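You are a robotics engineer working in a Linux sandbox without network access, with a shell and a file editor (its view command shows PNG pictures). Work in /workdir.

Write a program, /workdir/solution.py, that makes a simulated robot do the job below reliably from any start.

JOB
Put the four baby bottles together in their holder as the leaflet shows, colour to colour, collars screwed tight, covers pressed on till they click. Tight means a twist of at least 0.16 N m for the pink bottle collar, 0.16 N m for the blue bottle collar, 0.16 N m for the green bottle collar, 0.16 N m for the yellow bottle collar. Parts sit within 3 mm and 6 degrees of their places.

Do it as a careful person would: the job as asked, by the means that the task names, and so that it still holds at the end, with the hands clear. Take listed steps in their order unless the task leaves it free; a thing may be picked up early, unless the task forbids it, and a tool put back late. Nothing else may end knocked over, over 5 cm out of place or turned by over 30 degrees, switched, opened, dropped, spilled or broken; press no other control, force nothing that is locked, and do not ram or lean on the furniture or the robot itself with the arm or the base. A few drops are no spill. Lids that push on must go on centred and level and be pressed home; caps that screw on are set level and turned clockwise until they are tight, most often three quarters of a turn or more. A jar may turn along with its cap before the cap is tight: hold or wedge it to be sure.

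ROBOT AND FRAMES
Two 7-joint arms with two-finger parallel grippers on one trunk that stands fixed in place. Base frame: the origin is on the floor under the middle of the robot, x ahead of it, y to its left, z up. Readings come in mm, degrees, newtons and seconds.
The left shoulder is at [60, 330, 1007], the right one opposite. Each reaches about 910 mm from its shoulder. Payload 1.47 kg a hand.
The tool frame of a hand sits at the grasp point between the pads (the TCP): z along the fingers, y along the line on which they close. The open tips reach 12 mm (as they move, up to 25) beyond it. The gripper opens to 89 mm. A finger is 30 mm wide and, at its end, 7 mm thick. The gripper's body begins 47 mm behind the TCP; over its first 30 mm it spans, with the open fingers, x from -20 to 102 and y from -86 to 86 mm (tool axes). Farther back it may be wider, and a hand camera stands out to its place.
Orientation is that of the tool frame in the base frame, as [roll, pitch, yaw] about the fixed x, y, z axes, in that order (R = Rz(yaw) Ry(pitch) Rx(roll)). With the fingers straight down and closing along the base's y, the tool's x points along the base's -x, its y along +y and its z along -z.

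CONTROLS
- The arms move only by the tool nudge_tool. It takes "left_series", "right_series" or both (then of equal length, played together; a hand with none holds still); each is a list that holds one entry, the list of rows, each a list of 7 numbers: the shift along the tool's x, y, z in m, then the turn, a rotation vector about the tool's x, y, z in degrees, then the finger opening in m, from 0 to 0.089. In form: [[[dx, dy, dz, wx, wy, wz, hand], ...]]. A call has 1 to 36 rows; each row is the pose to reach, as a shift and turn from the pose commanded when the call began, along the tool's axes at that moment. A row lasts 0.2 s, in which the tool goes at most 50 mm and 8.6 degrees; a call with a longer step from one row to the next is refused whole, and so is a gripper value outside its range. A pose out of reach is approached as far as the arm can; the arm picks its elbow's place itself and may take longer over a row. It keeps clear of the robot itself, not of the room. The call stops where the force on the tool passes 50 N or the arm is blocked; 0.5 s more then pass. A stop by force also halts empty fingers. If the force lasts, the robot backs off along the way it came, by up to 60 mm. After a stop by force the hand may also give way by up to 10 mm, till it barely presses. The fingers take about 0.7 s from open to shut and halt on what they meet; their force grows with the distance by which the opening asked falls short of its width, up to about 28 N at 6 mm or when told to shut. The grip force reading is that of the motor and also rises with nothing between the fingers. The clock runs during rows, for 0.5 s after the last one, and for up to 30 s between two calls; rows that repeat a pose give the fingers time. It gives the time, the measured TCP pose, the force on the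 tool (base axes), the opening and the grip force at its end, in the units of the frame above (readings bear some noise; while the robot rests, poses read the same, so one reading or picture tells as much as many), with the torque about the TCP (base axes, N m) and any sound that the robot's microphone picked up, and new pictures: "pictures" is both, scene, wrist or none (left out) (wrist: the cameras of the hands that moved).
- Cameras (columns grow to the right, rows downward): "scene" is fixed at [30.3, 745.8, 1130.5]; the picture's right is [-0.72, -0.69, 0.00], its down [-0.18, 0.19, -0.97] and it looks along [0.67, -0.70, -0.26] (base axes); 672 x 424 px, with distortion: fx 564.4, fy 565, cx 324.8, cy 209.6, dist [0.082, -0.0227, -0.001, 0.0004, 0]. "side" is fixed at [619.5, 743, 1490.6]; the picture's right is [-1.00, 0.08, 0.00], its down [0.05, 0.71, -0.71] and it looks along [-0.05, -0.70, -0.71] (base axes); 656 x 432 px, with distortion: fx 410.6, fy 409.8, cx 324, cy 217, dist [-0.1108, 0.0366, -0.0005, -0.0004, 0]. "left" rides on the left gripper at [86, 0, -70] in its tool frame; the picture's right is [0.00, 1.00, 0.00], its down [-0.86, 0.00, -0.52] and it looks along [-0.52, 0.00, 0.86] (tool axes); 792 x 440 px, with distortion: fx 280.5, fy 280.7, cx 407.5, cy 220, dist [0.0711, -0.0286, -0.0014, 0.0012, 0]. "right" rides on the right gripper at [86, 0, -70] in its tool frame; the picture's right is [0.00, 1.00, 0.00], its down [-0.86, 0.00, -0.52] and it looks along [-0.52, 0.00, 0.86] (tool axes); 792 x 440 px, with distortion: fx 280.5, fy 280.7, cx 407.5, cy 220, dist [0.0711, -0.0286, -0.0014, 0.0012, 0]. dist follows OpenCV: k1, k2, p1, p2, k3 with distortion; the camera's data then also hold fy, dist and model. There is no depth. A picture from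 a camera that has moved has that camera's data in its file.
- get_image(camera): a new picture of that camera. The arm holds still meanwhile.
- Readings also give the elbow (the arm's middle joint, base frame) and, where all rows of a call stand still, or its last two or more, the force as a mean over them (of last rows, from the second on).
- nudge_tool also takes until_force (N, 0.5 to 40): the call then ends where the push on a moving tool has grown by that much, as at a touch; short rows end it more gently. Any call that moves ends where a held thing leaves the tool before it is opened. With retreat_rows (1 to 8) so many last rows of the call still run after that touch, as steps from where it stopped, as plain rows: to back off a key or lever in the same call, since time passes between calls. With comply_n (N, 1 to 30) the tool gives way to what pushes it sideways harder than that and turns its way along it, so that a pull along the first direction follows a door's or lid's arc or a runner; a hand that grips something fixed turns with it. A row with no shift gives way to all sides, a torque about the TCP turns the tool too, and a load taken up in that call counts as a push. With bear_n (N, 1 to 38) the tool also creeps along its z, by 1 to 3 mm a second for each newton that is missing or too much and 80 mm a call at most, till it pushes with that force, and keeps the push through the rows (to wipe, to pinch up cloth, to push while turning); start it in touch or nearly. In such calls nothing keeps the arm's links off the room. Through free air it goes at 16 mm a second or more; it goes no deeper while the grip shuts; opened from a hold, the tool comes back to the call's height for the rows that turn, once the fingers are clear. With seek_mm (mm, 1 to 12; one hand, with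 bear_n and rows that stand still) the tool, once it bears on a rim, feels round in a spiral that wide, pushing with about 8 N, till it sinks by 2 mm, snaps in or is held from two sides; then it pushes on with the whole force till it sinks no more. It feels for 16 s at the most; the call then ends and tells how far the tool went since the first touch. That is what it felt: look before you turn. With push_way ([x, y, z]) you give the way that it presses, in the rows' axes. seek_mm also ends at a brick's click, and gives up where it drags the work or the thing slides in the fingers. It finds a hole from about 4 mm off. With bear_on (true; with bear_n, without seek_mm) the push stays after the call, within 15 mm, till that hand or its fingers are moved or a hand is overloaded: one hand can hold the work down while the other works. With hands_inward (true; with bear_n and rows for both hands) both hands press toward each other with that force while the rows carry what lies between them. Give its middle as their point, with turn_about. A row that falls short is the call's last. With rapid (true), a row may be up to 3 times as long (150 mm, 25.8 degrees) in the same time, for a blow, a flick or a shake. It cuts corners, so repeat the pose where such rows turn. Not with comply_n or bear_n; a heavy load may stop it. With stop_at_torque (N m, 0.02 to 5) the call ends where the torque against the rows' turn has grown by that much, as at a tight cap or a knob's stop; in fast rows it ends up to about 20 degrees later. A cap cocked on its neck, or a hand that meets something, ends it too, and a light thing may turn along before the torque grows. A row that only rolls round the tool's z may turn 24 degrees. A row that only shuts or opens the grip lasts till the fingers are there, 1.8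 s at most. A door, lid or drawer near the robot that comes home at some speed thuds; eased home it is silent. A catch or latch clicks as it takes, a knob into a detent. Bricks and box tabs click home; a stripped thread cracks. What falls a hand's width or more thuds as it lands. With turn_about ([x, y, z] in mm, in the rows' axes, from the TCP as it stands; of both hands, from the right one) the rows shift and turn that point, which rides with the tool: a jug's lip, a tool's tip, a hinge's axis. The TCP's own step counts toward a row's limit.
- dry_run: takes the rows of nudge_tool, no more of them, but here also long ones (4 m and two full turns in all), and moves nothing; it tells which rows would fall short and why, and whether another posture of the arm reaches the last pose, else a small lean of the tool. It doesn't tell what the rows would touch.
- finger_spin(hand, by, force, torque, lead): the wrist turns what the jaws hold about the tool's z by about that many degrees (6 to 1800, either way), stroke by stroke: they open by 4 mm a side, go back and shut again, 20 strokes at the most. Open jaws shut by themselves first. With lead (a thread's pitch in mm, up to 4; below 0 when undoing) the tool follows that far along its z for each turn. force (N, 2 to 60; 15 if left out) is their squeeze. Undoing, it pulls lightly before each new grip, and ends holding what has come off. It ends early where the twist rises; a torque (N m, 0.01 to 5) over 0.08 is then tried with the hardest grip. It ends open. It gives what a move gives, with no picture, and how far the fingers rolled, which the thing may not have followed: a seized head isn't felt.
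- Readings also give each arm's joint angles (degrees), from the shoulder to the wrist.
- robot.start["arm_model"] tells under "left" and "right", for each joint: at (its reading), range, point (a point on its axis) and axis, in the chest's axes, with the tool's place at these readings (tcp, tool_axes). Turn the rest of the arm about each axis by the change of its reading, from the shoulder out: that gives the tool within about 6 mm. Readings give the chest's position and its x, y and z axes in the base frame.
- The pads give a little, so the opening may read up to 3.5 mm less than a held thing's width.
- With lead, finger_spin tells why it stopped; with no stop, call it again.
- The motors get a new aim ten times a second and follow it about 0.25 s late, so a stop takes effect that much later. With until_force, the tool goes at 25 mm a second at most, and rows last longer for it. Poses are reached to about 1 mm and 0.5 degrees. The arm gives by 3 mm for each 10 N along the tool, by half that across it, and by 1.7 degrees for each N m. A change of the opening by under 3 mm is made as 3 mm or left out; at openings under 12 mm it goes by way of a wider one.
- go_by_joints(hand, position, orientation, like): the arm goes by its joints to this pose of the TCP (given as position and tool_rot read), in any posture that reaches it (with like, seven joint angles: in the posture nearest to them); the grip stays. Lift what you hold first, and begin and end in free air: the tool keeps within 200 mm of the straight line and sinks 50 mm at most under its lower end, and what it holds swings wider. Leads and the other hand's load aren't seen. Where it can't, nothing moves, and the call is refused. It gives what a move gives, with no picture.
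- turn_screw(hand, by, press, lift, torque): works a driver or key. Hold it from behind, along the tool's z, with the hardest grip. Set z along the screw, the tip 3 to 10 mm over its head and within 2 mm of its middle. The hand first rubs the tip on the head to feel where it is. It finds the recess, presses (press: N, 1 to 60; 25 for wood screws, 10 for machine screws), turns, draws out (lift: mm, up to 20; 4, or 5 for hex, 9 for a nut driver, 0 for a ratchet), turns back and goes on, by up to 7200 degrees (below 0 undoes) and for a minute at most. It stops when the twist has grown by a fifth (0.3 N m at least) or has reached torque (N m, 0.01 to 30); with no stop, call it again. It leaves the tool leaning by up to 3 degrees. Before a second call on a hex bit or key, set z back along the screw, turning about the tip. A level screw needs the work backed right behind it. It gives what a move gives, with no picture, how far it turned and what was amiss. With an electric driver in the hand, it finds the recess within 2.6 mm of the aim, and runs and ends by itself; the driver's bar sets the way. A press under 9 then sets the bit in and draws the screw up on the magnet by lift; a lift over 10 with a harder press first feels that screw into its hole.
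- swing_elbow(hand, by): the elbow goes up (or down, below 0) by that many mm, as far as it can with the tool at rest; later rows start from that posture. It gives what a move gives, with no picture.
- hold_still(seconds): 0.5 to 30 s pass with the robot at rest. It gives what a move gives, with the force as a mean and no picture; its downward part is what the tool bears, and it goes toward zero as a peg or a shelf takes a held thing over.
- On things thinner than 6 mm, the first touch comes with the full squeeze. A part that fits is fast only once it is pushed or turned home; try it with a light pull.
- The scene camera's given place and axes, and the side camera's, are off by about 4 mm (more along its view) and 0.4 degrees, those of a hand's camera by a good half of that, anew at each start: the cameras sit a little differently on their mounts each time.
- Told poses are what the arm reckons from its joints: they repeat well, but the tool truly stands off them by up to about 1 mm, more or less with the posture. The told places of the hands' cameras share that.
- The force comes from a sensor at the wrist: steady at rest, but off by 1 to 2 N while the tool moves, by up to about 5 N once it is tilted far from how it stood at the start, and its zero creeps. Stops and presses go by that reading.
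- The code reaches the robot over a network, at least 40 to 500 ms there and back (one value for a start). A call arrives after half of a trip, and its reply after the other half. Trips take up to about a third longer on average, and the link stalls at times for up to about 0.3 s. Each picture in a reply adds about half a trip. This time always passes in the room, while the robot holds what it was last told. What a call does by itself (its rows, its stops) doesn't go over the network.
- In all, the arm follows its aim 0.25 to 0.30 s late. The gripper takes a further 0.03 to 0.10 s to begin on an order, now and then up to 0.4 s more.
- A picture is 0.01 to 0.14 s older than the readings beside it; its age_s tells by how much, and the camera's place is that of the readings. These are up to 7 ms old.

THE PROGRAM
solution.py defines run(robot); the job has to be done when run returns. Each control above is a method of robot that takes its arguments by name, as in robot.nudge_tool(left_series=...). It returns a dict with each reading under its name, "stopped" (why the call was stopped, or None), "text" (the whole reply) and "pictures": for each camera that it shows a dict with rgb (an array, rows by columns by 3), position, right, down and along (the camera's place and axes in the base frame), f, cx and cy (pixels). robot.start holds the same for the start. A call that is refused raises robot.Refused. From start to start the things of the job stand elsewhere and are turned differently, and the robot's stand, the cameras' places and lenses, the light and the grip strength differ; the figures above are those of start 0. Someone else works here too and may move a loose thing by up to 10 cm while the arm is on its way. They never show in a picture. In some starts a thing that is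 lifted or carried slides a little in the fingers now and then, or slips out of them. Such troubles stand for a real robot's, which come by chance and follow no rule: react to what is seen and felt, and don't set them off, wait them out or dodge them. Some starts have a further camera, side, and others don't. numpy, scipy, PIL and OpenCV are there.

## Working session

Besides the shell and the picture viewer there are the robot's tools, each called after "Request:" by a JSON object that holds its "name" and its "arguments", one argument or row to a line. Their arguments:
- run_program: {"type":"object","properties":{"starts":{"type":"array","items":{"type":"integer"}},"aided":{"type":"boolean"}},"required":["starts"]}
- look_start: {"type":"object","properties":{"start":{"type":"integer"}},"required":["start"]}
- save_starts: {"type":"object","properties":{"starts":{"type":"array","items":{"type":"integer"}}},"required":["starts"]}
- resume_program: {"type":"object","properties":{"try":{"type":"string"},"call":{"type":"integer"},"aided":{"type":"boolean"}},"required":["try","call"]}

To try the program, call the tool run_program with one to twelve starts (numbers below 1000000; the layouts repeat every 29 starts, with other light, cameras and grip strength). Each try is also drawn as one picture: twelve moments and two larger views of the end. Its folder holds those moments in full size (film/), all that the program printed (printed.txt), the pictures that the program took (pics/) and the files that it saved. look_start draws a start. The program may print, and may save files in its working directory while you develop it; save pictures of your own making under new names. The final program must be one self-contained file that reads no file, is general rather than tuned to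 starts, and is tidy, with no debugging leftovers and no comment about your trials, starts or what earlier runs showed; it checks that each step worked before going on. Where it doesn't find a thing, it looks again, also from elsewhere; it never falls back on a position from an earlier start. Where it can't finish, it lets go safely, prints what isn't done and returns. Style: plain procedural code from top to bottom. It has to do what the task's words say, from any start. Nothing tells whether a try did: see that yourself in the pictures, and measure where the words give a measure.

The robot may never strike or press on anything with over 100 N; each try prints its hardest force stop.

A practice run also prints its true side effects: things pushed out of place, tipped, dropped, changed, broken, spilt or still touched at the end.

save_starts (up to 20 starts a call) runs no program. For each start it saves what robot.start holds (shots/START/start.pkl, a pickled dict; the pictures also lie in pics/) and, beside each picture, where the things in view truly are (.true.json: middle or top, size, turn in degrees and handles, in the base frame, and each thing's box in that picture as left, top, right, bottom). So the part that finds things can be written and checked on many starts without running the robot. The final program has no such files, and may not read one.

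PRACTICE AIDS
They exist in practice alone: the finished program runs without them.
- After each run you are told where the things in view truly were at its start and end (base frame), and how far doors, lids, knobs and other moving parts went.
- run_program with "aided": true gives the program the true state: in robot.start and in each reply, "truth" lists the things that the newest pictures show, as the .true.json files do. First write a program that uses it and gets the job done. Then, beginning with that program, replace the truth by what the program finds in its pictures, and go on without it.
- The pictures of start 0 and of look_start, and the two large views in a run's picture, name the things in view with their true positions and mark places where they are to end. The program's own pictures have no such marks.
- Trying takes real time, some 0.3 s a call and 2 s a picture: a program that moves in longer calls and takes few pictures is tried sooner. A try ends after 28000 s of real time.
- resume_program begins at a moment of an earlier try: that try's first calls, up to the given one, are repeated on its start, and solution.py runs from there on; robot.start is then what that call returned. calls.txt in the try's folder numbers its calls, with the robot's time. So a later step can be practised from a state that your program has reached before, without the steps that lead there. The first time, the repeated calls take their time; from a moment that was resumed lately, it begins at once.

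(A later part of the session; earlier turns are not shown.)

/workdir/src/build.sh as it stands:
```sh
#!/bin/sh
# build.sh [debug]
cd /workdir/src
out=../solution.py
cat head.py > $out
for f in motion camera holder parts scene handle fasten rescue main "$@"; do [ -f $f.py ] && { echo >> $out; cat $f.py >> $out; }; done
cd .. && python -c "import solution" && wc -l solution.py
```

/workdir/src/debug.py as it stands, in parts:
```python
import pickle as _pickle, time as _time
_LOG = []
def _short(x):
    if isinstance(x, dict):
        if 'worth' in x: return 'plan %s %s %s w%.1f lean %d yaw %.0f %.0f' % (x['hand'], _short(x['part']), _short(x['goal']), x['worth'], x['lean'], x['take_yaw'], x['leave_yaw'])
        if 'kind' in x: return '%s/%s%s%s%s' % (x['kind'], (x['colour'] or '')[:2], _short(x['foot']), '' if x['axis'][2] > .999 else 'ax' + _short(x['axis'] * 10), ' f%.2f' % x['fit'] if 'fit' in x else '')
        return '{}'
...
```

View /workdir/runs/025_start41/film.png

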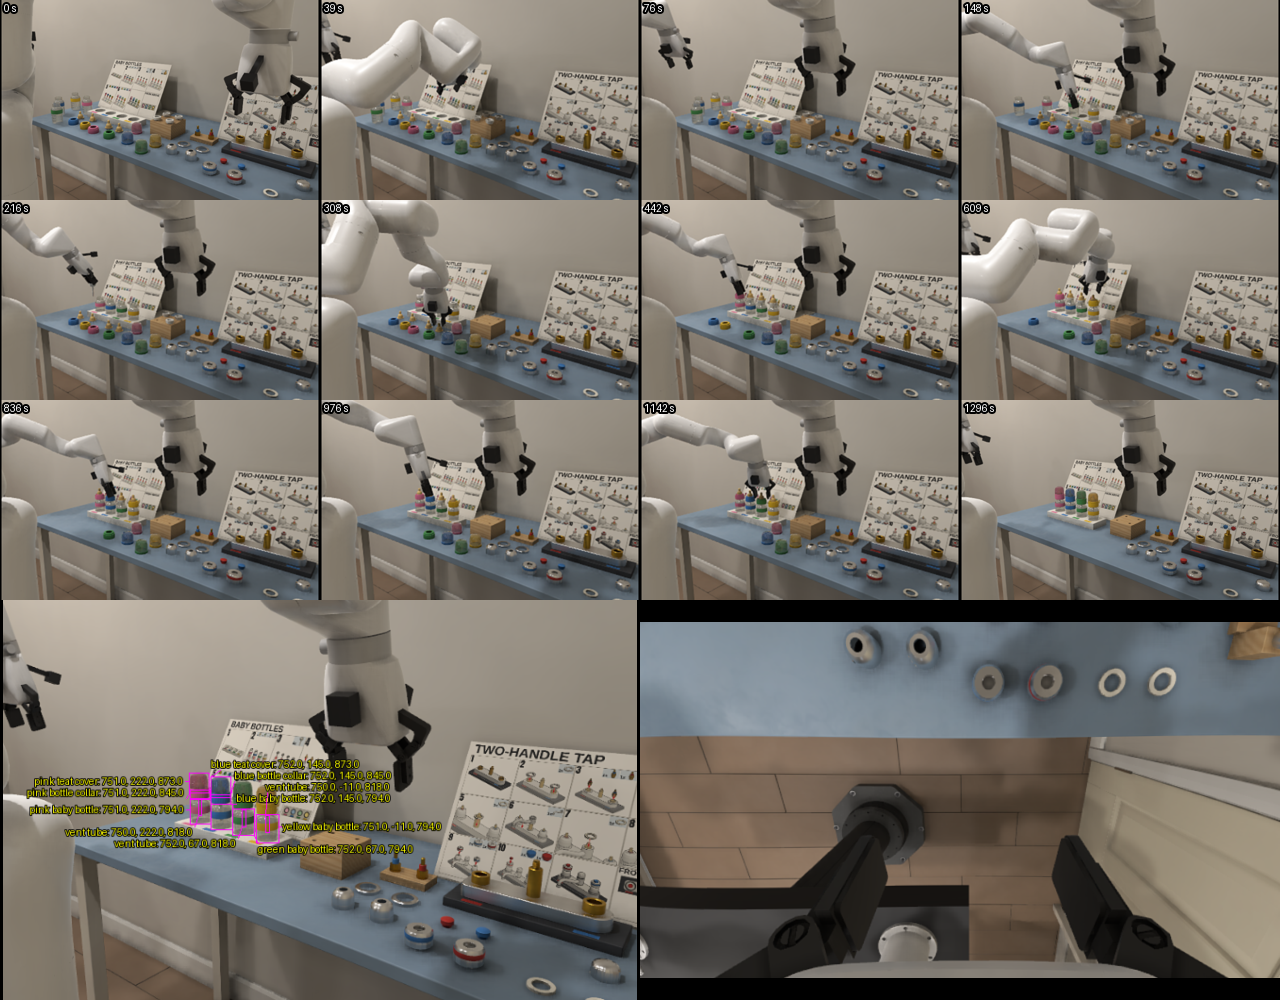

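```bash
cd /workdir; sed -n '100,195p' runs/025_start41/printed.txt | cut -c1-170
```

```text
149 381 plan_step collar pink -> plan left collar/pi(574.6 67.1 740.5) f1.20 (752.3 222.3 838.0) w-2.5 lean 14 yaw -42 -9 
150 384 neighbours_in_place -> True 
154 391 take -> collar/pi(-6.2 -0.0 27.8)ax(2.4 -0.0 -9.7) f1.35 gap 46.4 F(-0.10 -0.30 -0.40) T(-0.30 0.32 0.50) t0 
155 396 bring_near -> collar/pi(-6.7 -0.0 27.7)ax(2.4 -0.0 -9.7) f1.17 gap 46.4 F(0.00 0.00 0.00) T(-0.36 0.22 -0.11) t0 
157 402 lower -> 4.39 gap 46.4 F(-0.20 0.10 0.40) 
158 419 seat_load -> True gap 46.4 F(2.0 6.6 5.8) 
160 422 let_go -> collar/pi(751.0 222.1 838.0) f1.14 T(-0.02 0.14 -0.00) t0 
160 422 put_on -> True 
172 443 stroke (751.0 222.1 836.9) -> (0.04 0.01 0.00 -0.02) gap 56.4 F(0.6 0.6 0.2) 
183 462 stroke (751.0 222.1 836.1) -> (0.02 -0.01 -0.04 -0.03) gap 56.4 F(0.20 0.40 -0.20) 
194 480 stroke (751.0 222.1 835.3) -> (-0.00 0.00 0.00 -0.04) gap 56.0 F(0.20 0.40 -0.40) 
205 499 stroke (751.0 222.1 834.4) -> (0.04 0.01 -0.02 -0.03) gap 56.0 F(0.10 0.40 -0.40) 
216 517 stroke (751.0 222.1 834.1) -> (0.04 -0.00 -0.00 -0.04) gap 55.6 F(0.10 0.10 0.20) 
   STOP 225 stopped in row 4 (left hand): the force on the tool passed its limit at 50 N (the readings are from after the stop); the commanded pose is now the mea (754.4 
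227 537 stroke (751.0 222.1 833.3) -> (-0.01 -0.02 -0.06) gap 56.0 F(0.20 0.20 -0.30) 
      tw 0.21 gap 40.8 F(-4.3 2.7 30.2) B-135/z794/t0 C54/z845/t0
238 556 stroke (751.0 222.1 832.2) -> (0.03 0.00 -0.00 0.21) gap 56.4 F(-0.10 0.00 -0.20) 
      tw 0.27 gap 40.8 F(-8.3 2.7 29.6) B-155/z794/t0 C32/z845/t0
      tw 0.35 gap 40.8 F(-9.7 3.0 30.9) B-177/z794/t1 C10/z845/t1
      tw 0.25 gap 41.2 F(-6.7 3.0 30.6) B162/z794/t1 C-12/z845/t1
      tw 0.21 gap 41.2 F(-6.3 3.6 32.2) B142/z794/t0 C-33/z845/t0
249 575 stroke (751.0 222.1 832.0) -> (0.27 0.35 0.25 0.21) gap 55.6 F(0.00 0.10 -0.50) 
251 577 let_go -> collar/pi(752.3 223.2 833.0) f0.86 T(0.31 0.20 -0.00) t0 
251 577 screw_tight -> True 
251 577 plan_step collar yellow -> plan left collar/ye(586.3 137.4 740.5) f1.28 (751.2 -11.1 838.0) w-2.6 lean 20 yaw -20 -26 
252 580 neighbours_in_place -> True 
256 587 take -> collar/ye(-6.9 0.0 28.4)ax(3.4 0.0 -9.4) f1.17 gap 46.4 F(-0.10 0.30 0.10) 
257 592 bring_near -> collar/ye(-7.2 0.0 28.6)ax(3.4 -0.0 -9.4) f1.16 gap 46.4 F(0.00 0.00 0.00) 
259 597 lower -> -0.29 gap 46.4 F(0.2 0.6 0.7) 
259 597 seat_load -> True gap 46.4 F(0.2 0.6 0.7) 
261 600 let_go -> collar/ye(751.8 -10.4 838.0) f1.06 
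261 600 put_on -> True 
274 627 stroke (751.8 -10.4 836.9) -> (0.03 0.01 0.00 -0.02) gap 55.6 F(0.10 0.40 0.30) 
285 646 stroke (751.8 -10.4 835.9) -> (-0.01 -0.01 -0.04 -0.09) gap 56.4 F(0.6 0.0 0.3) 
296 666 stroke (751.8 -10.4 835.0) -> (-0.00 -0.01 0.00 -0.03) gap 56.0 F(0.2 0.6 0.4) 
307 685 stroke (751.8 -10.4 834.3) -> (-0.01 -0.03 -0.04 -0.05) gap 56.4 F(-0.3 0.0 1.2) 
318 703 stroke (751.8 -10.4 833.3) -> (0.02 -0.00 -0.02 -0.04) gap 55.6 F(-0.30 0.20 0.50) 
329 722 stroke (751.8 -10.4 832.9) -> (-0.00 -0.02 -0.02 -0.06) gap 55.6 F(0.30 -0.10 0.20) 
      tw 0.21 gap 41.2 F(-8.5 -4.4 31.0) B-117/z794/t0
      tw 0.18 gap 41.2 F(-2.8 -3.0 31.7) B-136/z794/t0
340 740 stroke (751.8 -10.4 832.6) -> (0.02 -0.02 0.21 0.18) gap 55.6 F(0.20 0.20 -0.30) 
   STOP 344 stopped in row 1 (right hand): the held thing left the tool; the commanded pose is now the measured one (753.4 -9.5 885.0) (0.10 -0.20 0.10) 
345 748 stroke (751.8 -10.4 835.0) -> () gap 55.6 F(0.10 -0.20 -0.10) 
      tw 0.23 gap 41.6 F(-7.4 -4.0 31.0) B-159/z794/t0
      tw 0.24 gap 41.6 F(-7.5 -3.3 29.7) B-180/z794/t0
      tw 0.22 gap 41.6 F(-6.8 -3.2 31.5) B159/z794/t0
      tw 0.19 gap 41.6 F(-2.7 -2.4 31.4) B138/z794/t0
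356 767 stroke (751.8 -10.4 832.2) -> (0.23 0.24 0.22 0.19) gap 56.0 F(-0.1 0.0 1.6) 
358 769 let_go -> collar/ye(751.3 -10.2 833.0) f0.89 
358 769 screw_tight -> True 
358 769 plan_step collar blue -> plan left collar/bl(588.4 226.3 740.5) f1.18 (752.7 144.3 838.0) w-2.2 lean 14 yaw -11 -15 
360 777 neighbours_in_place -> True 
364 783 take -> collar/bl(-5.5 -0.0 27.7)ax(2.4 -0.0 -9.7) f1.13 gap 46.4 F(-0.20 0.00 -0.30) T(-1.0 0.2 0.5) t0 
365 788 bring_near -> collar/bl(-5.1 0.0 27.7)ax(2.4 0.0 -9.7) f1.12 gap 46.4 F(0.00 0.00 0.00) T(0.0 0.7 0.3) t0 
367 793 lower -> 3.66 gap 46.4 F(-0.50 0.10 -0.40) 
368 811 seat_load -> True gap 46.4 F(-4.7 -4.2 8.7) 
370 814 let_go -> collar/bl(753.0 146.2 838.0) f1.06 T(1.0 1.2 1.0) t0 
370 814 put_on -> True 
382 836 stroke (753.0 146.2 836.7) -> (0.02 -0.04 -0.01 -0.03) gap 55.6 F(0.5 0.6 0.3) 
393 856 stroke (753.0 146.2 836.0) -> (0.03 -0.05 -0.06 -0.03) gap 56.4 F(0.0 0.5 -0.7) 
404 875 stroke (753.0 146.2 835.1) -> (0.02 -0.03 -0.02 -0.05) gap 56.4 F(0.30 0.20 0.00) 
415 894 stroke (753.0 146.2 834.7) -> (0.01 -0.02 -0.03 -0.05) gap 56.0 F(0.10 0.00 -0.20) 
426 912 stroke (753.0 146.2 833.8) -> (-0.00 -0.03 -0.03 -0.04) gap 55.6 F(-0.20 -0.10 -0.20) 
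437 931 stroke (753.0 146.2 833.0) -> (-0.01 -0.01 -0.02 -0.04) gap 56.4 F(-0.10 0.40 -0.30) 
      tw 0.27 gap 40.4 F(-7.0 2.4 31.9) B-114/z794/t0 C38/z845/t0
      tw 0.18 gap 40.4 F(-6.0 1.7 32.6) B-135/z794/t0 C16/z845/t0
448 950 stroke (753.0 146.2 832.4) -> (0.01 0.01 0.27 0.18) gap 56.0 F(0.40 0.50 -0.30) 
      tw 0.14 gap 40.8 F(-8.1 2.8 30.8) B-157/z794/t1 C-6/z845/t1
      tw 0.30 gap 40.8 F(-9.2 2.2 30.6) B-179/z794/t1 C-28/z845/t1
      tw 0.24 gap 40.8 F(-6.4 2.6 32.2) B160/z794/t1 C-49/z845/t1
      tw 0.20 gap 41.2 F(-6.3 2.0 32.2) B141/z794/t0 C-69/z845/t0
459 970 stroke (753.0 146.2 832.2) -> (0.14 0.30 0.24 0.20) gap 55.6 F(-0.30 0.40 -0.40) 
461 972 let_go -> collar/bl(752.8 145.6 833.0) f0.89 T(0.8 0.6 -0.0) t0 
461 972 screw_tight -> True 
461 972 plan_step collar green -> plan left collar/gr(575.1 -31.3 740.5) f1.14 (751.6 66.6 838.0) w-2.0 lean 14 yaw -35 -21 
462 975 neighbours_in_place -> True 
466 982 take -> collar/gr(-5.7 -0.0 27.4)ax(2.4 -0.0 -9.7) f1.19 gap 48.0 F(-0.30 0.10 0.10) 
467 987 bring_near -> collar/gr(-5.8 -0.0 27.4)ax(2.4 0.0 -9.7) f1.12 gap 48.0 F(0.00 0.00 0.00) 
469 992 lower -> 0.15 gap 48.0 F(0.00 -0.20 0.00) 
469 992 seat_load -> True gap 48.0 F(0.00 -0.20 0.00) 
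471 995 let_go -> collar/gr(752.0 66.4 838.0) f1.12 
471 995 put_on -> True 
483 1017 stroke (752.0 66.4 836.7) -> (0.01 -0.01 -0.03 -0.03) gap 55.6 F(-0.10 0.10 -0.20) 
494 1036 stroke (752.0 66.4 836.1) -> (0.03 -0.03 -0.03 -0.04) gap 55.6 F(-0.10 0.40 -0.10) 
505 1055 stroke (752.0 66.4 835.4) -> (-0.00 -0.03 -0.04 -0.06) gap 55.6 F(-0.20 0.50 -0.40) 
516 1074 stroke (752.0 66.4 834.7) -> (0.02 -0.00 -0.01 -0.03) gap 56.0 F(0.0 0.3 -0.7) 
527 1092 stroke (752.0 66.4 834.1) -> (0.03 0.00 0.01 -0.03) gap 56.0 F(0.10 -0.10 -0.30) 
   STOP 531 stopped in row 1 (left hand): the held thing left the tool; the commanded pose is now the measured one (755.4 67.5 886.2) (-0.4 -0.1 0.8) 
532 1100 stroke (752.0 66.4 836.2) -> () gap 55.6 F(-0.20 -0.30 -0.20) 
543 1119 stroke (752.0 66.4 833.1) -> (0.00 -0.01 -0.04 -0.03) gap 56.4 F(0.00 -0.10 -0.40) 
      tw 0.12 gap 42.0 F(-7.4 3.7 31.3) B-102/z794/t0
554 1139 stroke (752.0 66.4 832.2) -> (0.01 -0.02 0.12 0.02) gap 56.0 F(0.50 0.40 -0.50) 
      tw 0.25 gap 40.4 F(-8.1 4.3 29.3) B-131/z794/t1
      tw 0.25 gap 40.4 F(-9.2 3.8 30.2) B-153/z794/t1
      tw 0.30 gap 40.4 F(-8.2 4.0 30.3) B-173/z794/t1
      tw 0.33 gap 40.4 F(-8.6 5.0 32.5) B165/z794/t0
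```

```bash
cd /workdir; sed -n '68,80p;105,125p;180,215p' runs/025_start42/printed.txt | cut -c1-170
```

```text
108 311 plan_step teat yellow -> plan right teat/(661.7 10.7 740.9) f0.98 (752.4 -13.1 848.9) w-2.2 lean 18 yaw 30 25 
109 314 neighbours_in_place -> True 
113 320 take -> teat/(-13.8 0.0 52.0)ax(3.1 -0.0 -9.5) f0.99 gap 7.7 F(-0.10 0.20 0.10) T(-0.2 -0.4 0.9) t1 
114 324 bring_near -> teat/(-13.7 0.0 52.4)ax(3.1 0.0 -9.5) f0.81 gap 7.7 F(0.00 0.00 0.00) T(0.07 0.01 0.30) t1 
116 327 lower -> -inf gap 7.7 F(-0.3 -0.2 2.0) 
116 327 seat_load -> False gap 7.7 F(-0.3 -0.2 2.0) 
117 329 bring_near -> teat/(-12.4 0.0 47.9)ax(3.1 0.0 -9.5) f0.71 gap 7.7 F(0.00 0.00 0.00) T(-0.22 -0.03 0.05) t0 
119 333 lower -> -0.76 gap 7.7 F(0.2 0.0 0.7) 
119 333 seat_load -> True gap 7.7 F(0.2 0.0 0.7) 
121 336 let_go -> teat/(754.1 -12.4 848.9) f0.84 T(1.1 -0.4 0.9) t0 
121 336 put_on -> True 
121 336 plan_step teat green -> plan left teat/(662.7 191.6 740.9) f1.04 (752.4 65.7 848.9) w-2.4 lean 16 yaw -13 -21 
123 344 neighbours_in_place -> True 
157 413 take -> collar/pi(-6.1 -0.0 27.8)ax(2.4 -0.0 -9.7) f1.27 gap 47.3 F(0.2 0.7 -0.4) T(0.0 0.4 0.9) t0 
158 418 bring_near -> collar/pi(-6.6 0.0 28.0)ax(2.4 0.0 -9.7) f1.14 gap 47.3 F(0.00 0.00 0.00) T(-0.5 0.5 0.8) t0 
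160 424 lower -> 4.23 gap 47.3 F(-0.30 -0.20 0.30) 
161 441 seat_load -> True gap 46.8 F(1.4 3.8 6.4) 
163 445 let_go -> collar/pi(750.6 221.5 838.4) f1.14 T(0.57 0.46 0.41) t0 
163 445 put_on -> True 
175 466 stroke (750.6 221.5 837.1) -> (0.04 0.01 0.07 0.08) gap 55.9 F(-0.3 0.2 -0.9) 
186 486 stroke (750.6 221.5 836.5) -> (0.02 0.01 0.07 0.05) gap 55.9 F(-0.7 -0.2 -0.3) 
197 506 stroke (750.6 221.5 835.8) -> (0.04 0.08 0.09 0.06) gap 55.7 F(-0.20 -0.50 -0.50) 
208 527 stroke (750.6 221.5 834.9) -> (0.03 0.06 0.05 0.07) gap 55.7 F(0.5 -0.7 0.2) 
219 547 stroke (750.6 221.5 834.2) -> (0.04 0.03 0.07 0.04) gap 55.9 F(-0.8 0.3 -0.2) 
      tw 0.11 gap 40.3 F(-7.2 0.5 31.6) B-125/z794/t1 C113/z845/t1
230 568 stroke (750.6 221.5 833.3) -> (0.06 0.08 0.06 0.11) gap 55.9 F(0.0 -0.8 0.5) 
      tw 0.26 gap 40.8 F(-5.9 3.0 30.8) B-135/z794/t0 C25/z845/t0
241 588 stroke (750.6 221.5 832.5) -> (0.06 0.04 0.09 0.26) gap 56.4 F(0.00 -0.40 -0.10) 
   STOP 245 stopped in row 1 (left hand): the held thing left the tool; the commanded pose is now the measured one (753.2 222.8 878.6) (-0.9 0.1 1.0) 
      tw 0.29 gap 41.3 F(-10.0 3.0 30.5) B-154/z794/t1 C3/z845/t1
      tw 0.37 gap 41.3 F(-9.2 4.0 32.3) B-176/z794/t1 C-19/z845/t1
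      tw 0.41 gap 41.3 F(-7.3 3.0 32.0) B163/z794/t1 C-41/z845/t1
      tw 0.33 gap 41.3 F(-6.6 4.1 31.9) B141/z794/t0 C-62/z845/t0
252 609 stroke (750.6 221.5 832.3) -> (0.29 0.37 0.41 0.33) gap 55.7 F(-0.9 -0.3 -0.8) 
471 1059 plan_step collar green -> plan left collar/gr(574.5 -28.0 740.9) f1.25 (752.4 65.7 838.4) w-2.0 lean 14 yaw -35 -21 
472 1062 neighbours_in_place -> True 
476 1069 take -> collar/gr(-6.7 -0.0 28.2)ax(2.4 0.0 -9.7) f1.17 gap 46.8 F(-0.4 -0.3 -0.8) 
477 1074 bring_near -> collar/gr(-6.5 0.0 28.0)ax(2.4 0.0 -9.7) f1.10 gap 46.8 F(0.00 0.00 0.00) 
479 1080 lower -> -0.19 gap 46.8 F(0.7 0.6 0.3) 
479 1080 seat_load -> True gap 46.8 F(0.7 0.6 0.3) 
481 1083 let_go -> collar/gr(752.0 65.8 838.4) f1.10 
481 1083 put_on -> True 
493 1106 stroke (752.0 65.8 837.1) -> (0.04 0.05 0.07 0.08) gap 56.4 F(-0.50 0.10 -0.40) 
504 1126 stroke (752.0 65.8 836.5) -> (0.03 0.01 0.05 0.07) gap 56.4 F(-0.8 -0.3 -0.5) 
515 1146 stroke (752.0 65.8 835.4) -> (0.01 0.00 0.02 0.02) gap 56.4 F(-0.4 -0.2 -0.8) 
   STOP 519 stopped in row 1 (left hand): the held thing left the tool; the commanded pose is now the measured one (755.2 67.0 888.2) (-0.20 -0.10 0.30) 
520 1155 stroke (752.0 65.8 837.3) -> () gap 55.9 F(0.00 -0.20 -0.30) 
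531 1174 stroke (752.0 65.8 835.0) -> (0.02 0.04 0.06 0.08) gap 55.9 F(-0.7 -0.5 -0.6) 
   STOP 535 stopped in row 1 (left hand): the held thing left the tool; the commanded pose is now the measured one (754.4 67.1 887.2) (-0.5 0.0 0.7) 
536 1183 stroke (752.0 65.8 836.3) -> () gap 55.7 F(-0.20 0.10 0.00) 
547 1203 stroke (752.0 65.8 834.4) -> (0.06 0.04 0.05 0.09) gap 55.9 F(0.10 -0.10 -0.30) 
   STOP 551 stopped in row 1 (left hand): the held thing left the tool; the commanded pose is now the measured one (755.7 66.8 886.7) (0.1 0.8 1.1) 
552 1212 stroke (752.0 65.8 835.8) -> () gap 56.4 F(0.40 0.40 0.00) 
   STOP 556 stopped in row 1 (left hand): the held thing left the tool; the commanded pose is now the measured one (755.2 66.3 886.8) (-0.30 0.50 0.40) 
557 1221 stroke (752.0 65.8 836.4) -> () gap 55.9 F(-0.20 0.40 -0.10) 
568 1240 stroke (752.0 65.8 833.8) -> (-0.01 0.01 0.02 0.02) gap 55.9 F(-0.6 -0.1 -0.2) 
      tw 0.25 gap 41.5 F(-7.1 1.6 29.8) B-102/z794/t0
      tw 0.14 gap 40.3 F(-4.8 0.6 30.7) B-112/z794/t0
579 1260 stroke (752.0 65.8 832.8) -> (-0.01 0.02 0.25 0.14) gap 55.9 F(-0.4 -0.7 -1.2) 
      tw 0.31 gap 40.8 F(-7.2 5.0 30.9) B-133/z794/t1
      tw 0.34 gap 40.8 F(-9.2 5.5 31.2) B-154/z794/t1
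      tw 0.37 gap 40.8 F(-7.3 5.3 30.7) B-175/z794/t0
      tw 0.28 gap 40.8 F(-6.0 4.1 31.3) B164/z794/t0
590 1280 stroke (752.0 65.8 831.8) -> (0.31 0.34 0.37 0.28) gap 55.9 F(0.1 -0.3 -0.7) 
592 1282 let_go -> collar/gr(751.7 65.8 833.4) f0.83 
592 1282 screw_tight -> True 
592 1282 plan_step cover pink -> plan left cover/pi(675.5 -79.5 740.9) f1.01 (751.6 220.9 852.9) w-3.9 lean 20 yaw 11 -9 
593 1286 neighbours_in_place -> True 
597 1294 take -> cover/pi(-7.7 0.0 33.1)ax(3.4 -0.0 -9.4) f1.04 gap 42.7 F(-0.1 0.1 1.0) T(0.9 -0.4 0.4) t0 
598 1301 bring_near -> cover/pi(-7.7 0.0 32.3)ax(3.4 0.0 -9.4) f0.92 gap 42.7 F(0.00 0.00 0.00) T(-0.0 0.4 2.0) t0 
```

```bash
cd /workdir; python - <<'E'
s=open('src/debug.py').read()
s=s.replace("_LOG = []\n","""_LOG = []
def _print(*a, **k):
    with open('trace.txt', 'a') as f: f.write(' '.join(str(x) for x in a) + '\\n')
""")
s=s.replace(" print("," _print(")
open('src/debug.py','w').write(s)
E
grep -n "print(" src/debug.py | cut -c1-80; src/build.sh debug
```

```text
4:def _print(*a, **k):
29:        _print('%d %.0f' % (S.get('calls', 0), S['reply']['time_s']), name, *
40:    if st and not ('until_force' in o and 'force on the tool changed' in st):
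51:    if r is None and len(views) == 1: _print('   UNSEEN pic', views[0]['n'], 
55:    _print('%d %.0f' % (S['calls'], S['reply']['time_s']), 'SURVEY pic', len(
56:    _print('   ', *[_short(p) for p in sorted(S['loose'], key=lambda p: ORDER
67:    if _angles(foot) and r > .1: _print('      tw %.2f gap %.1f F%s' % (r, re
71:    if not r[0]: _print('   NO LEDGE', _short(foot), 'gap %.1f' % reading(han
1244 solution.py
```

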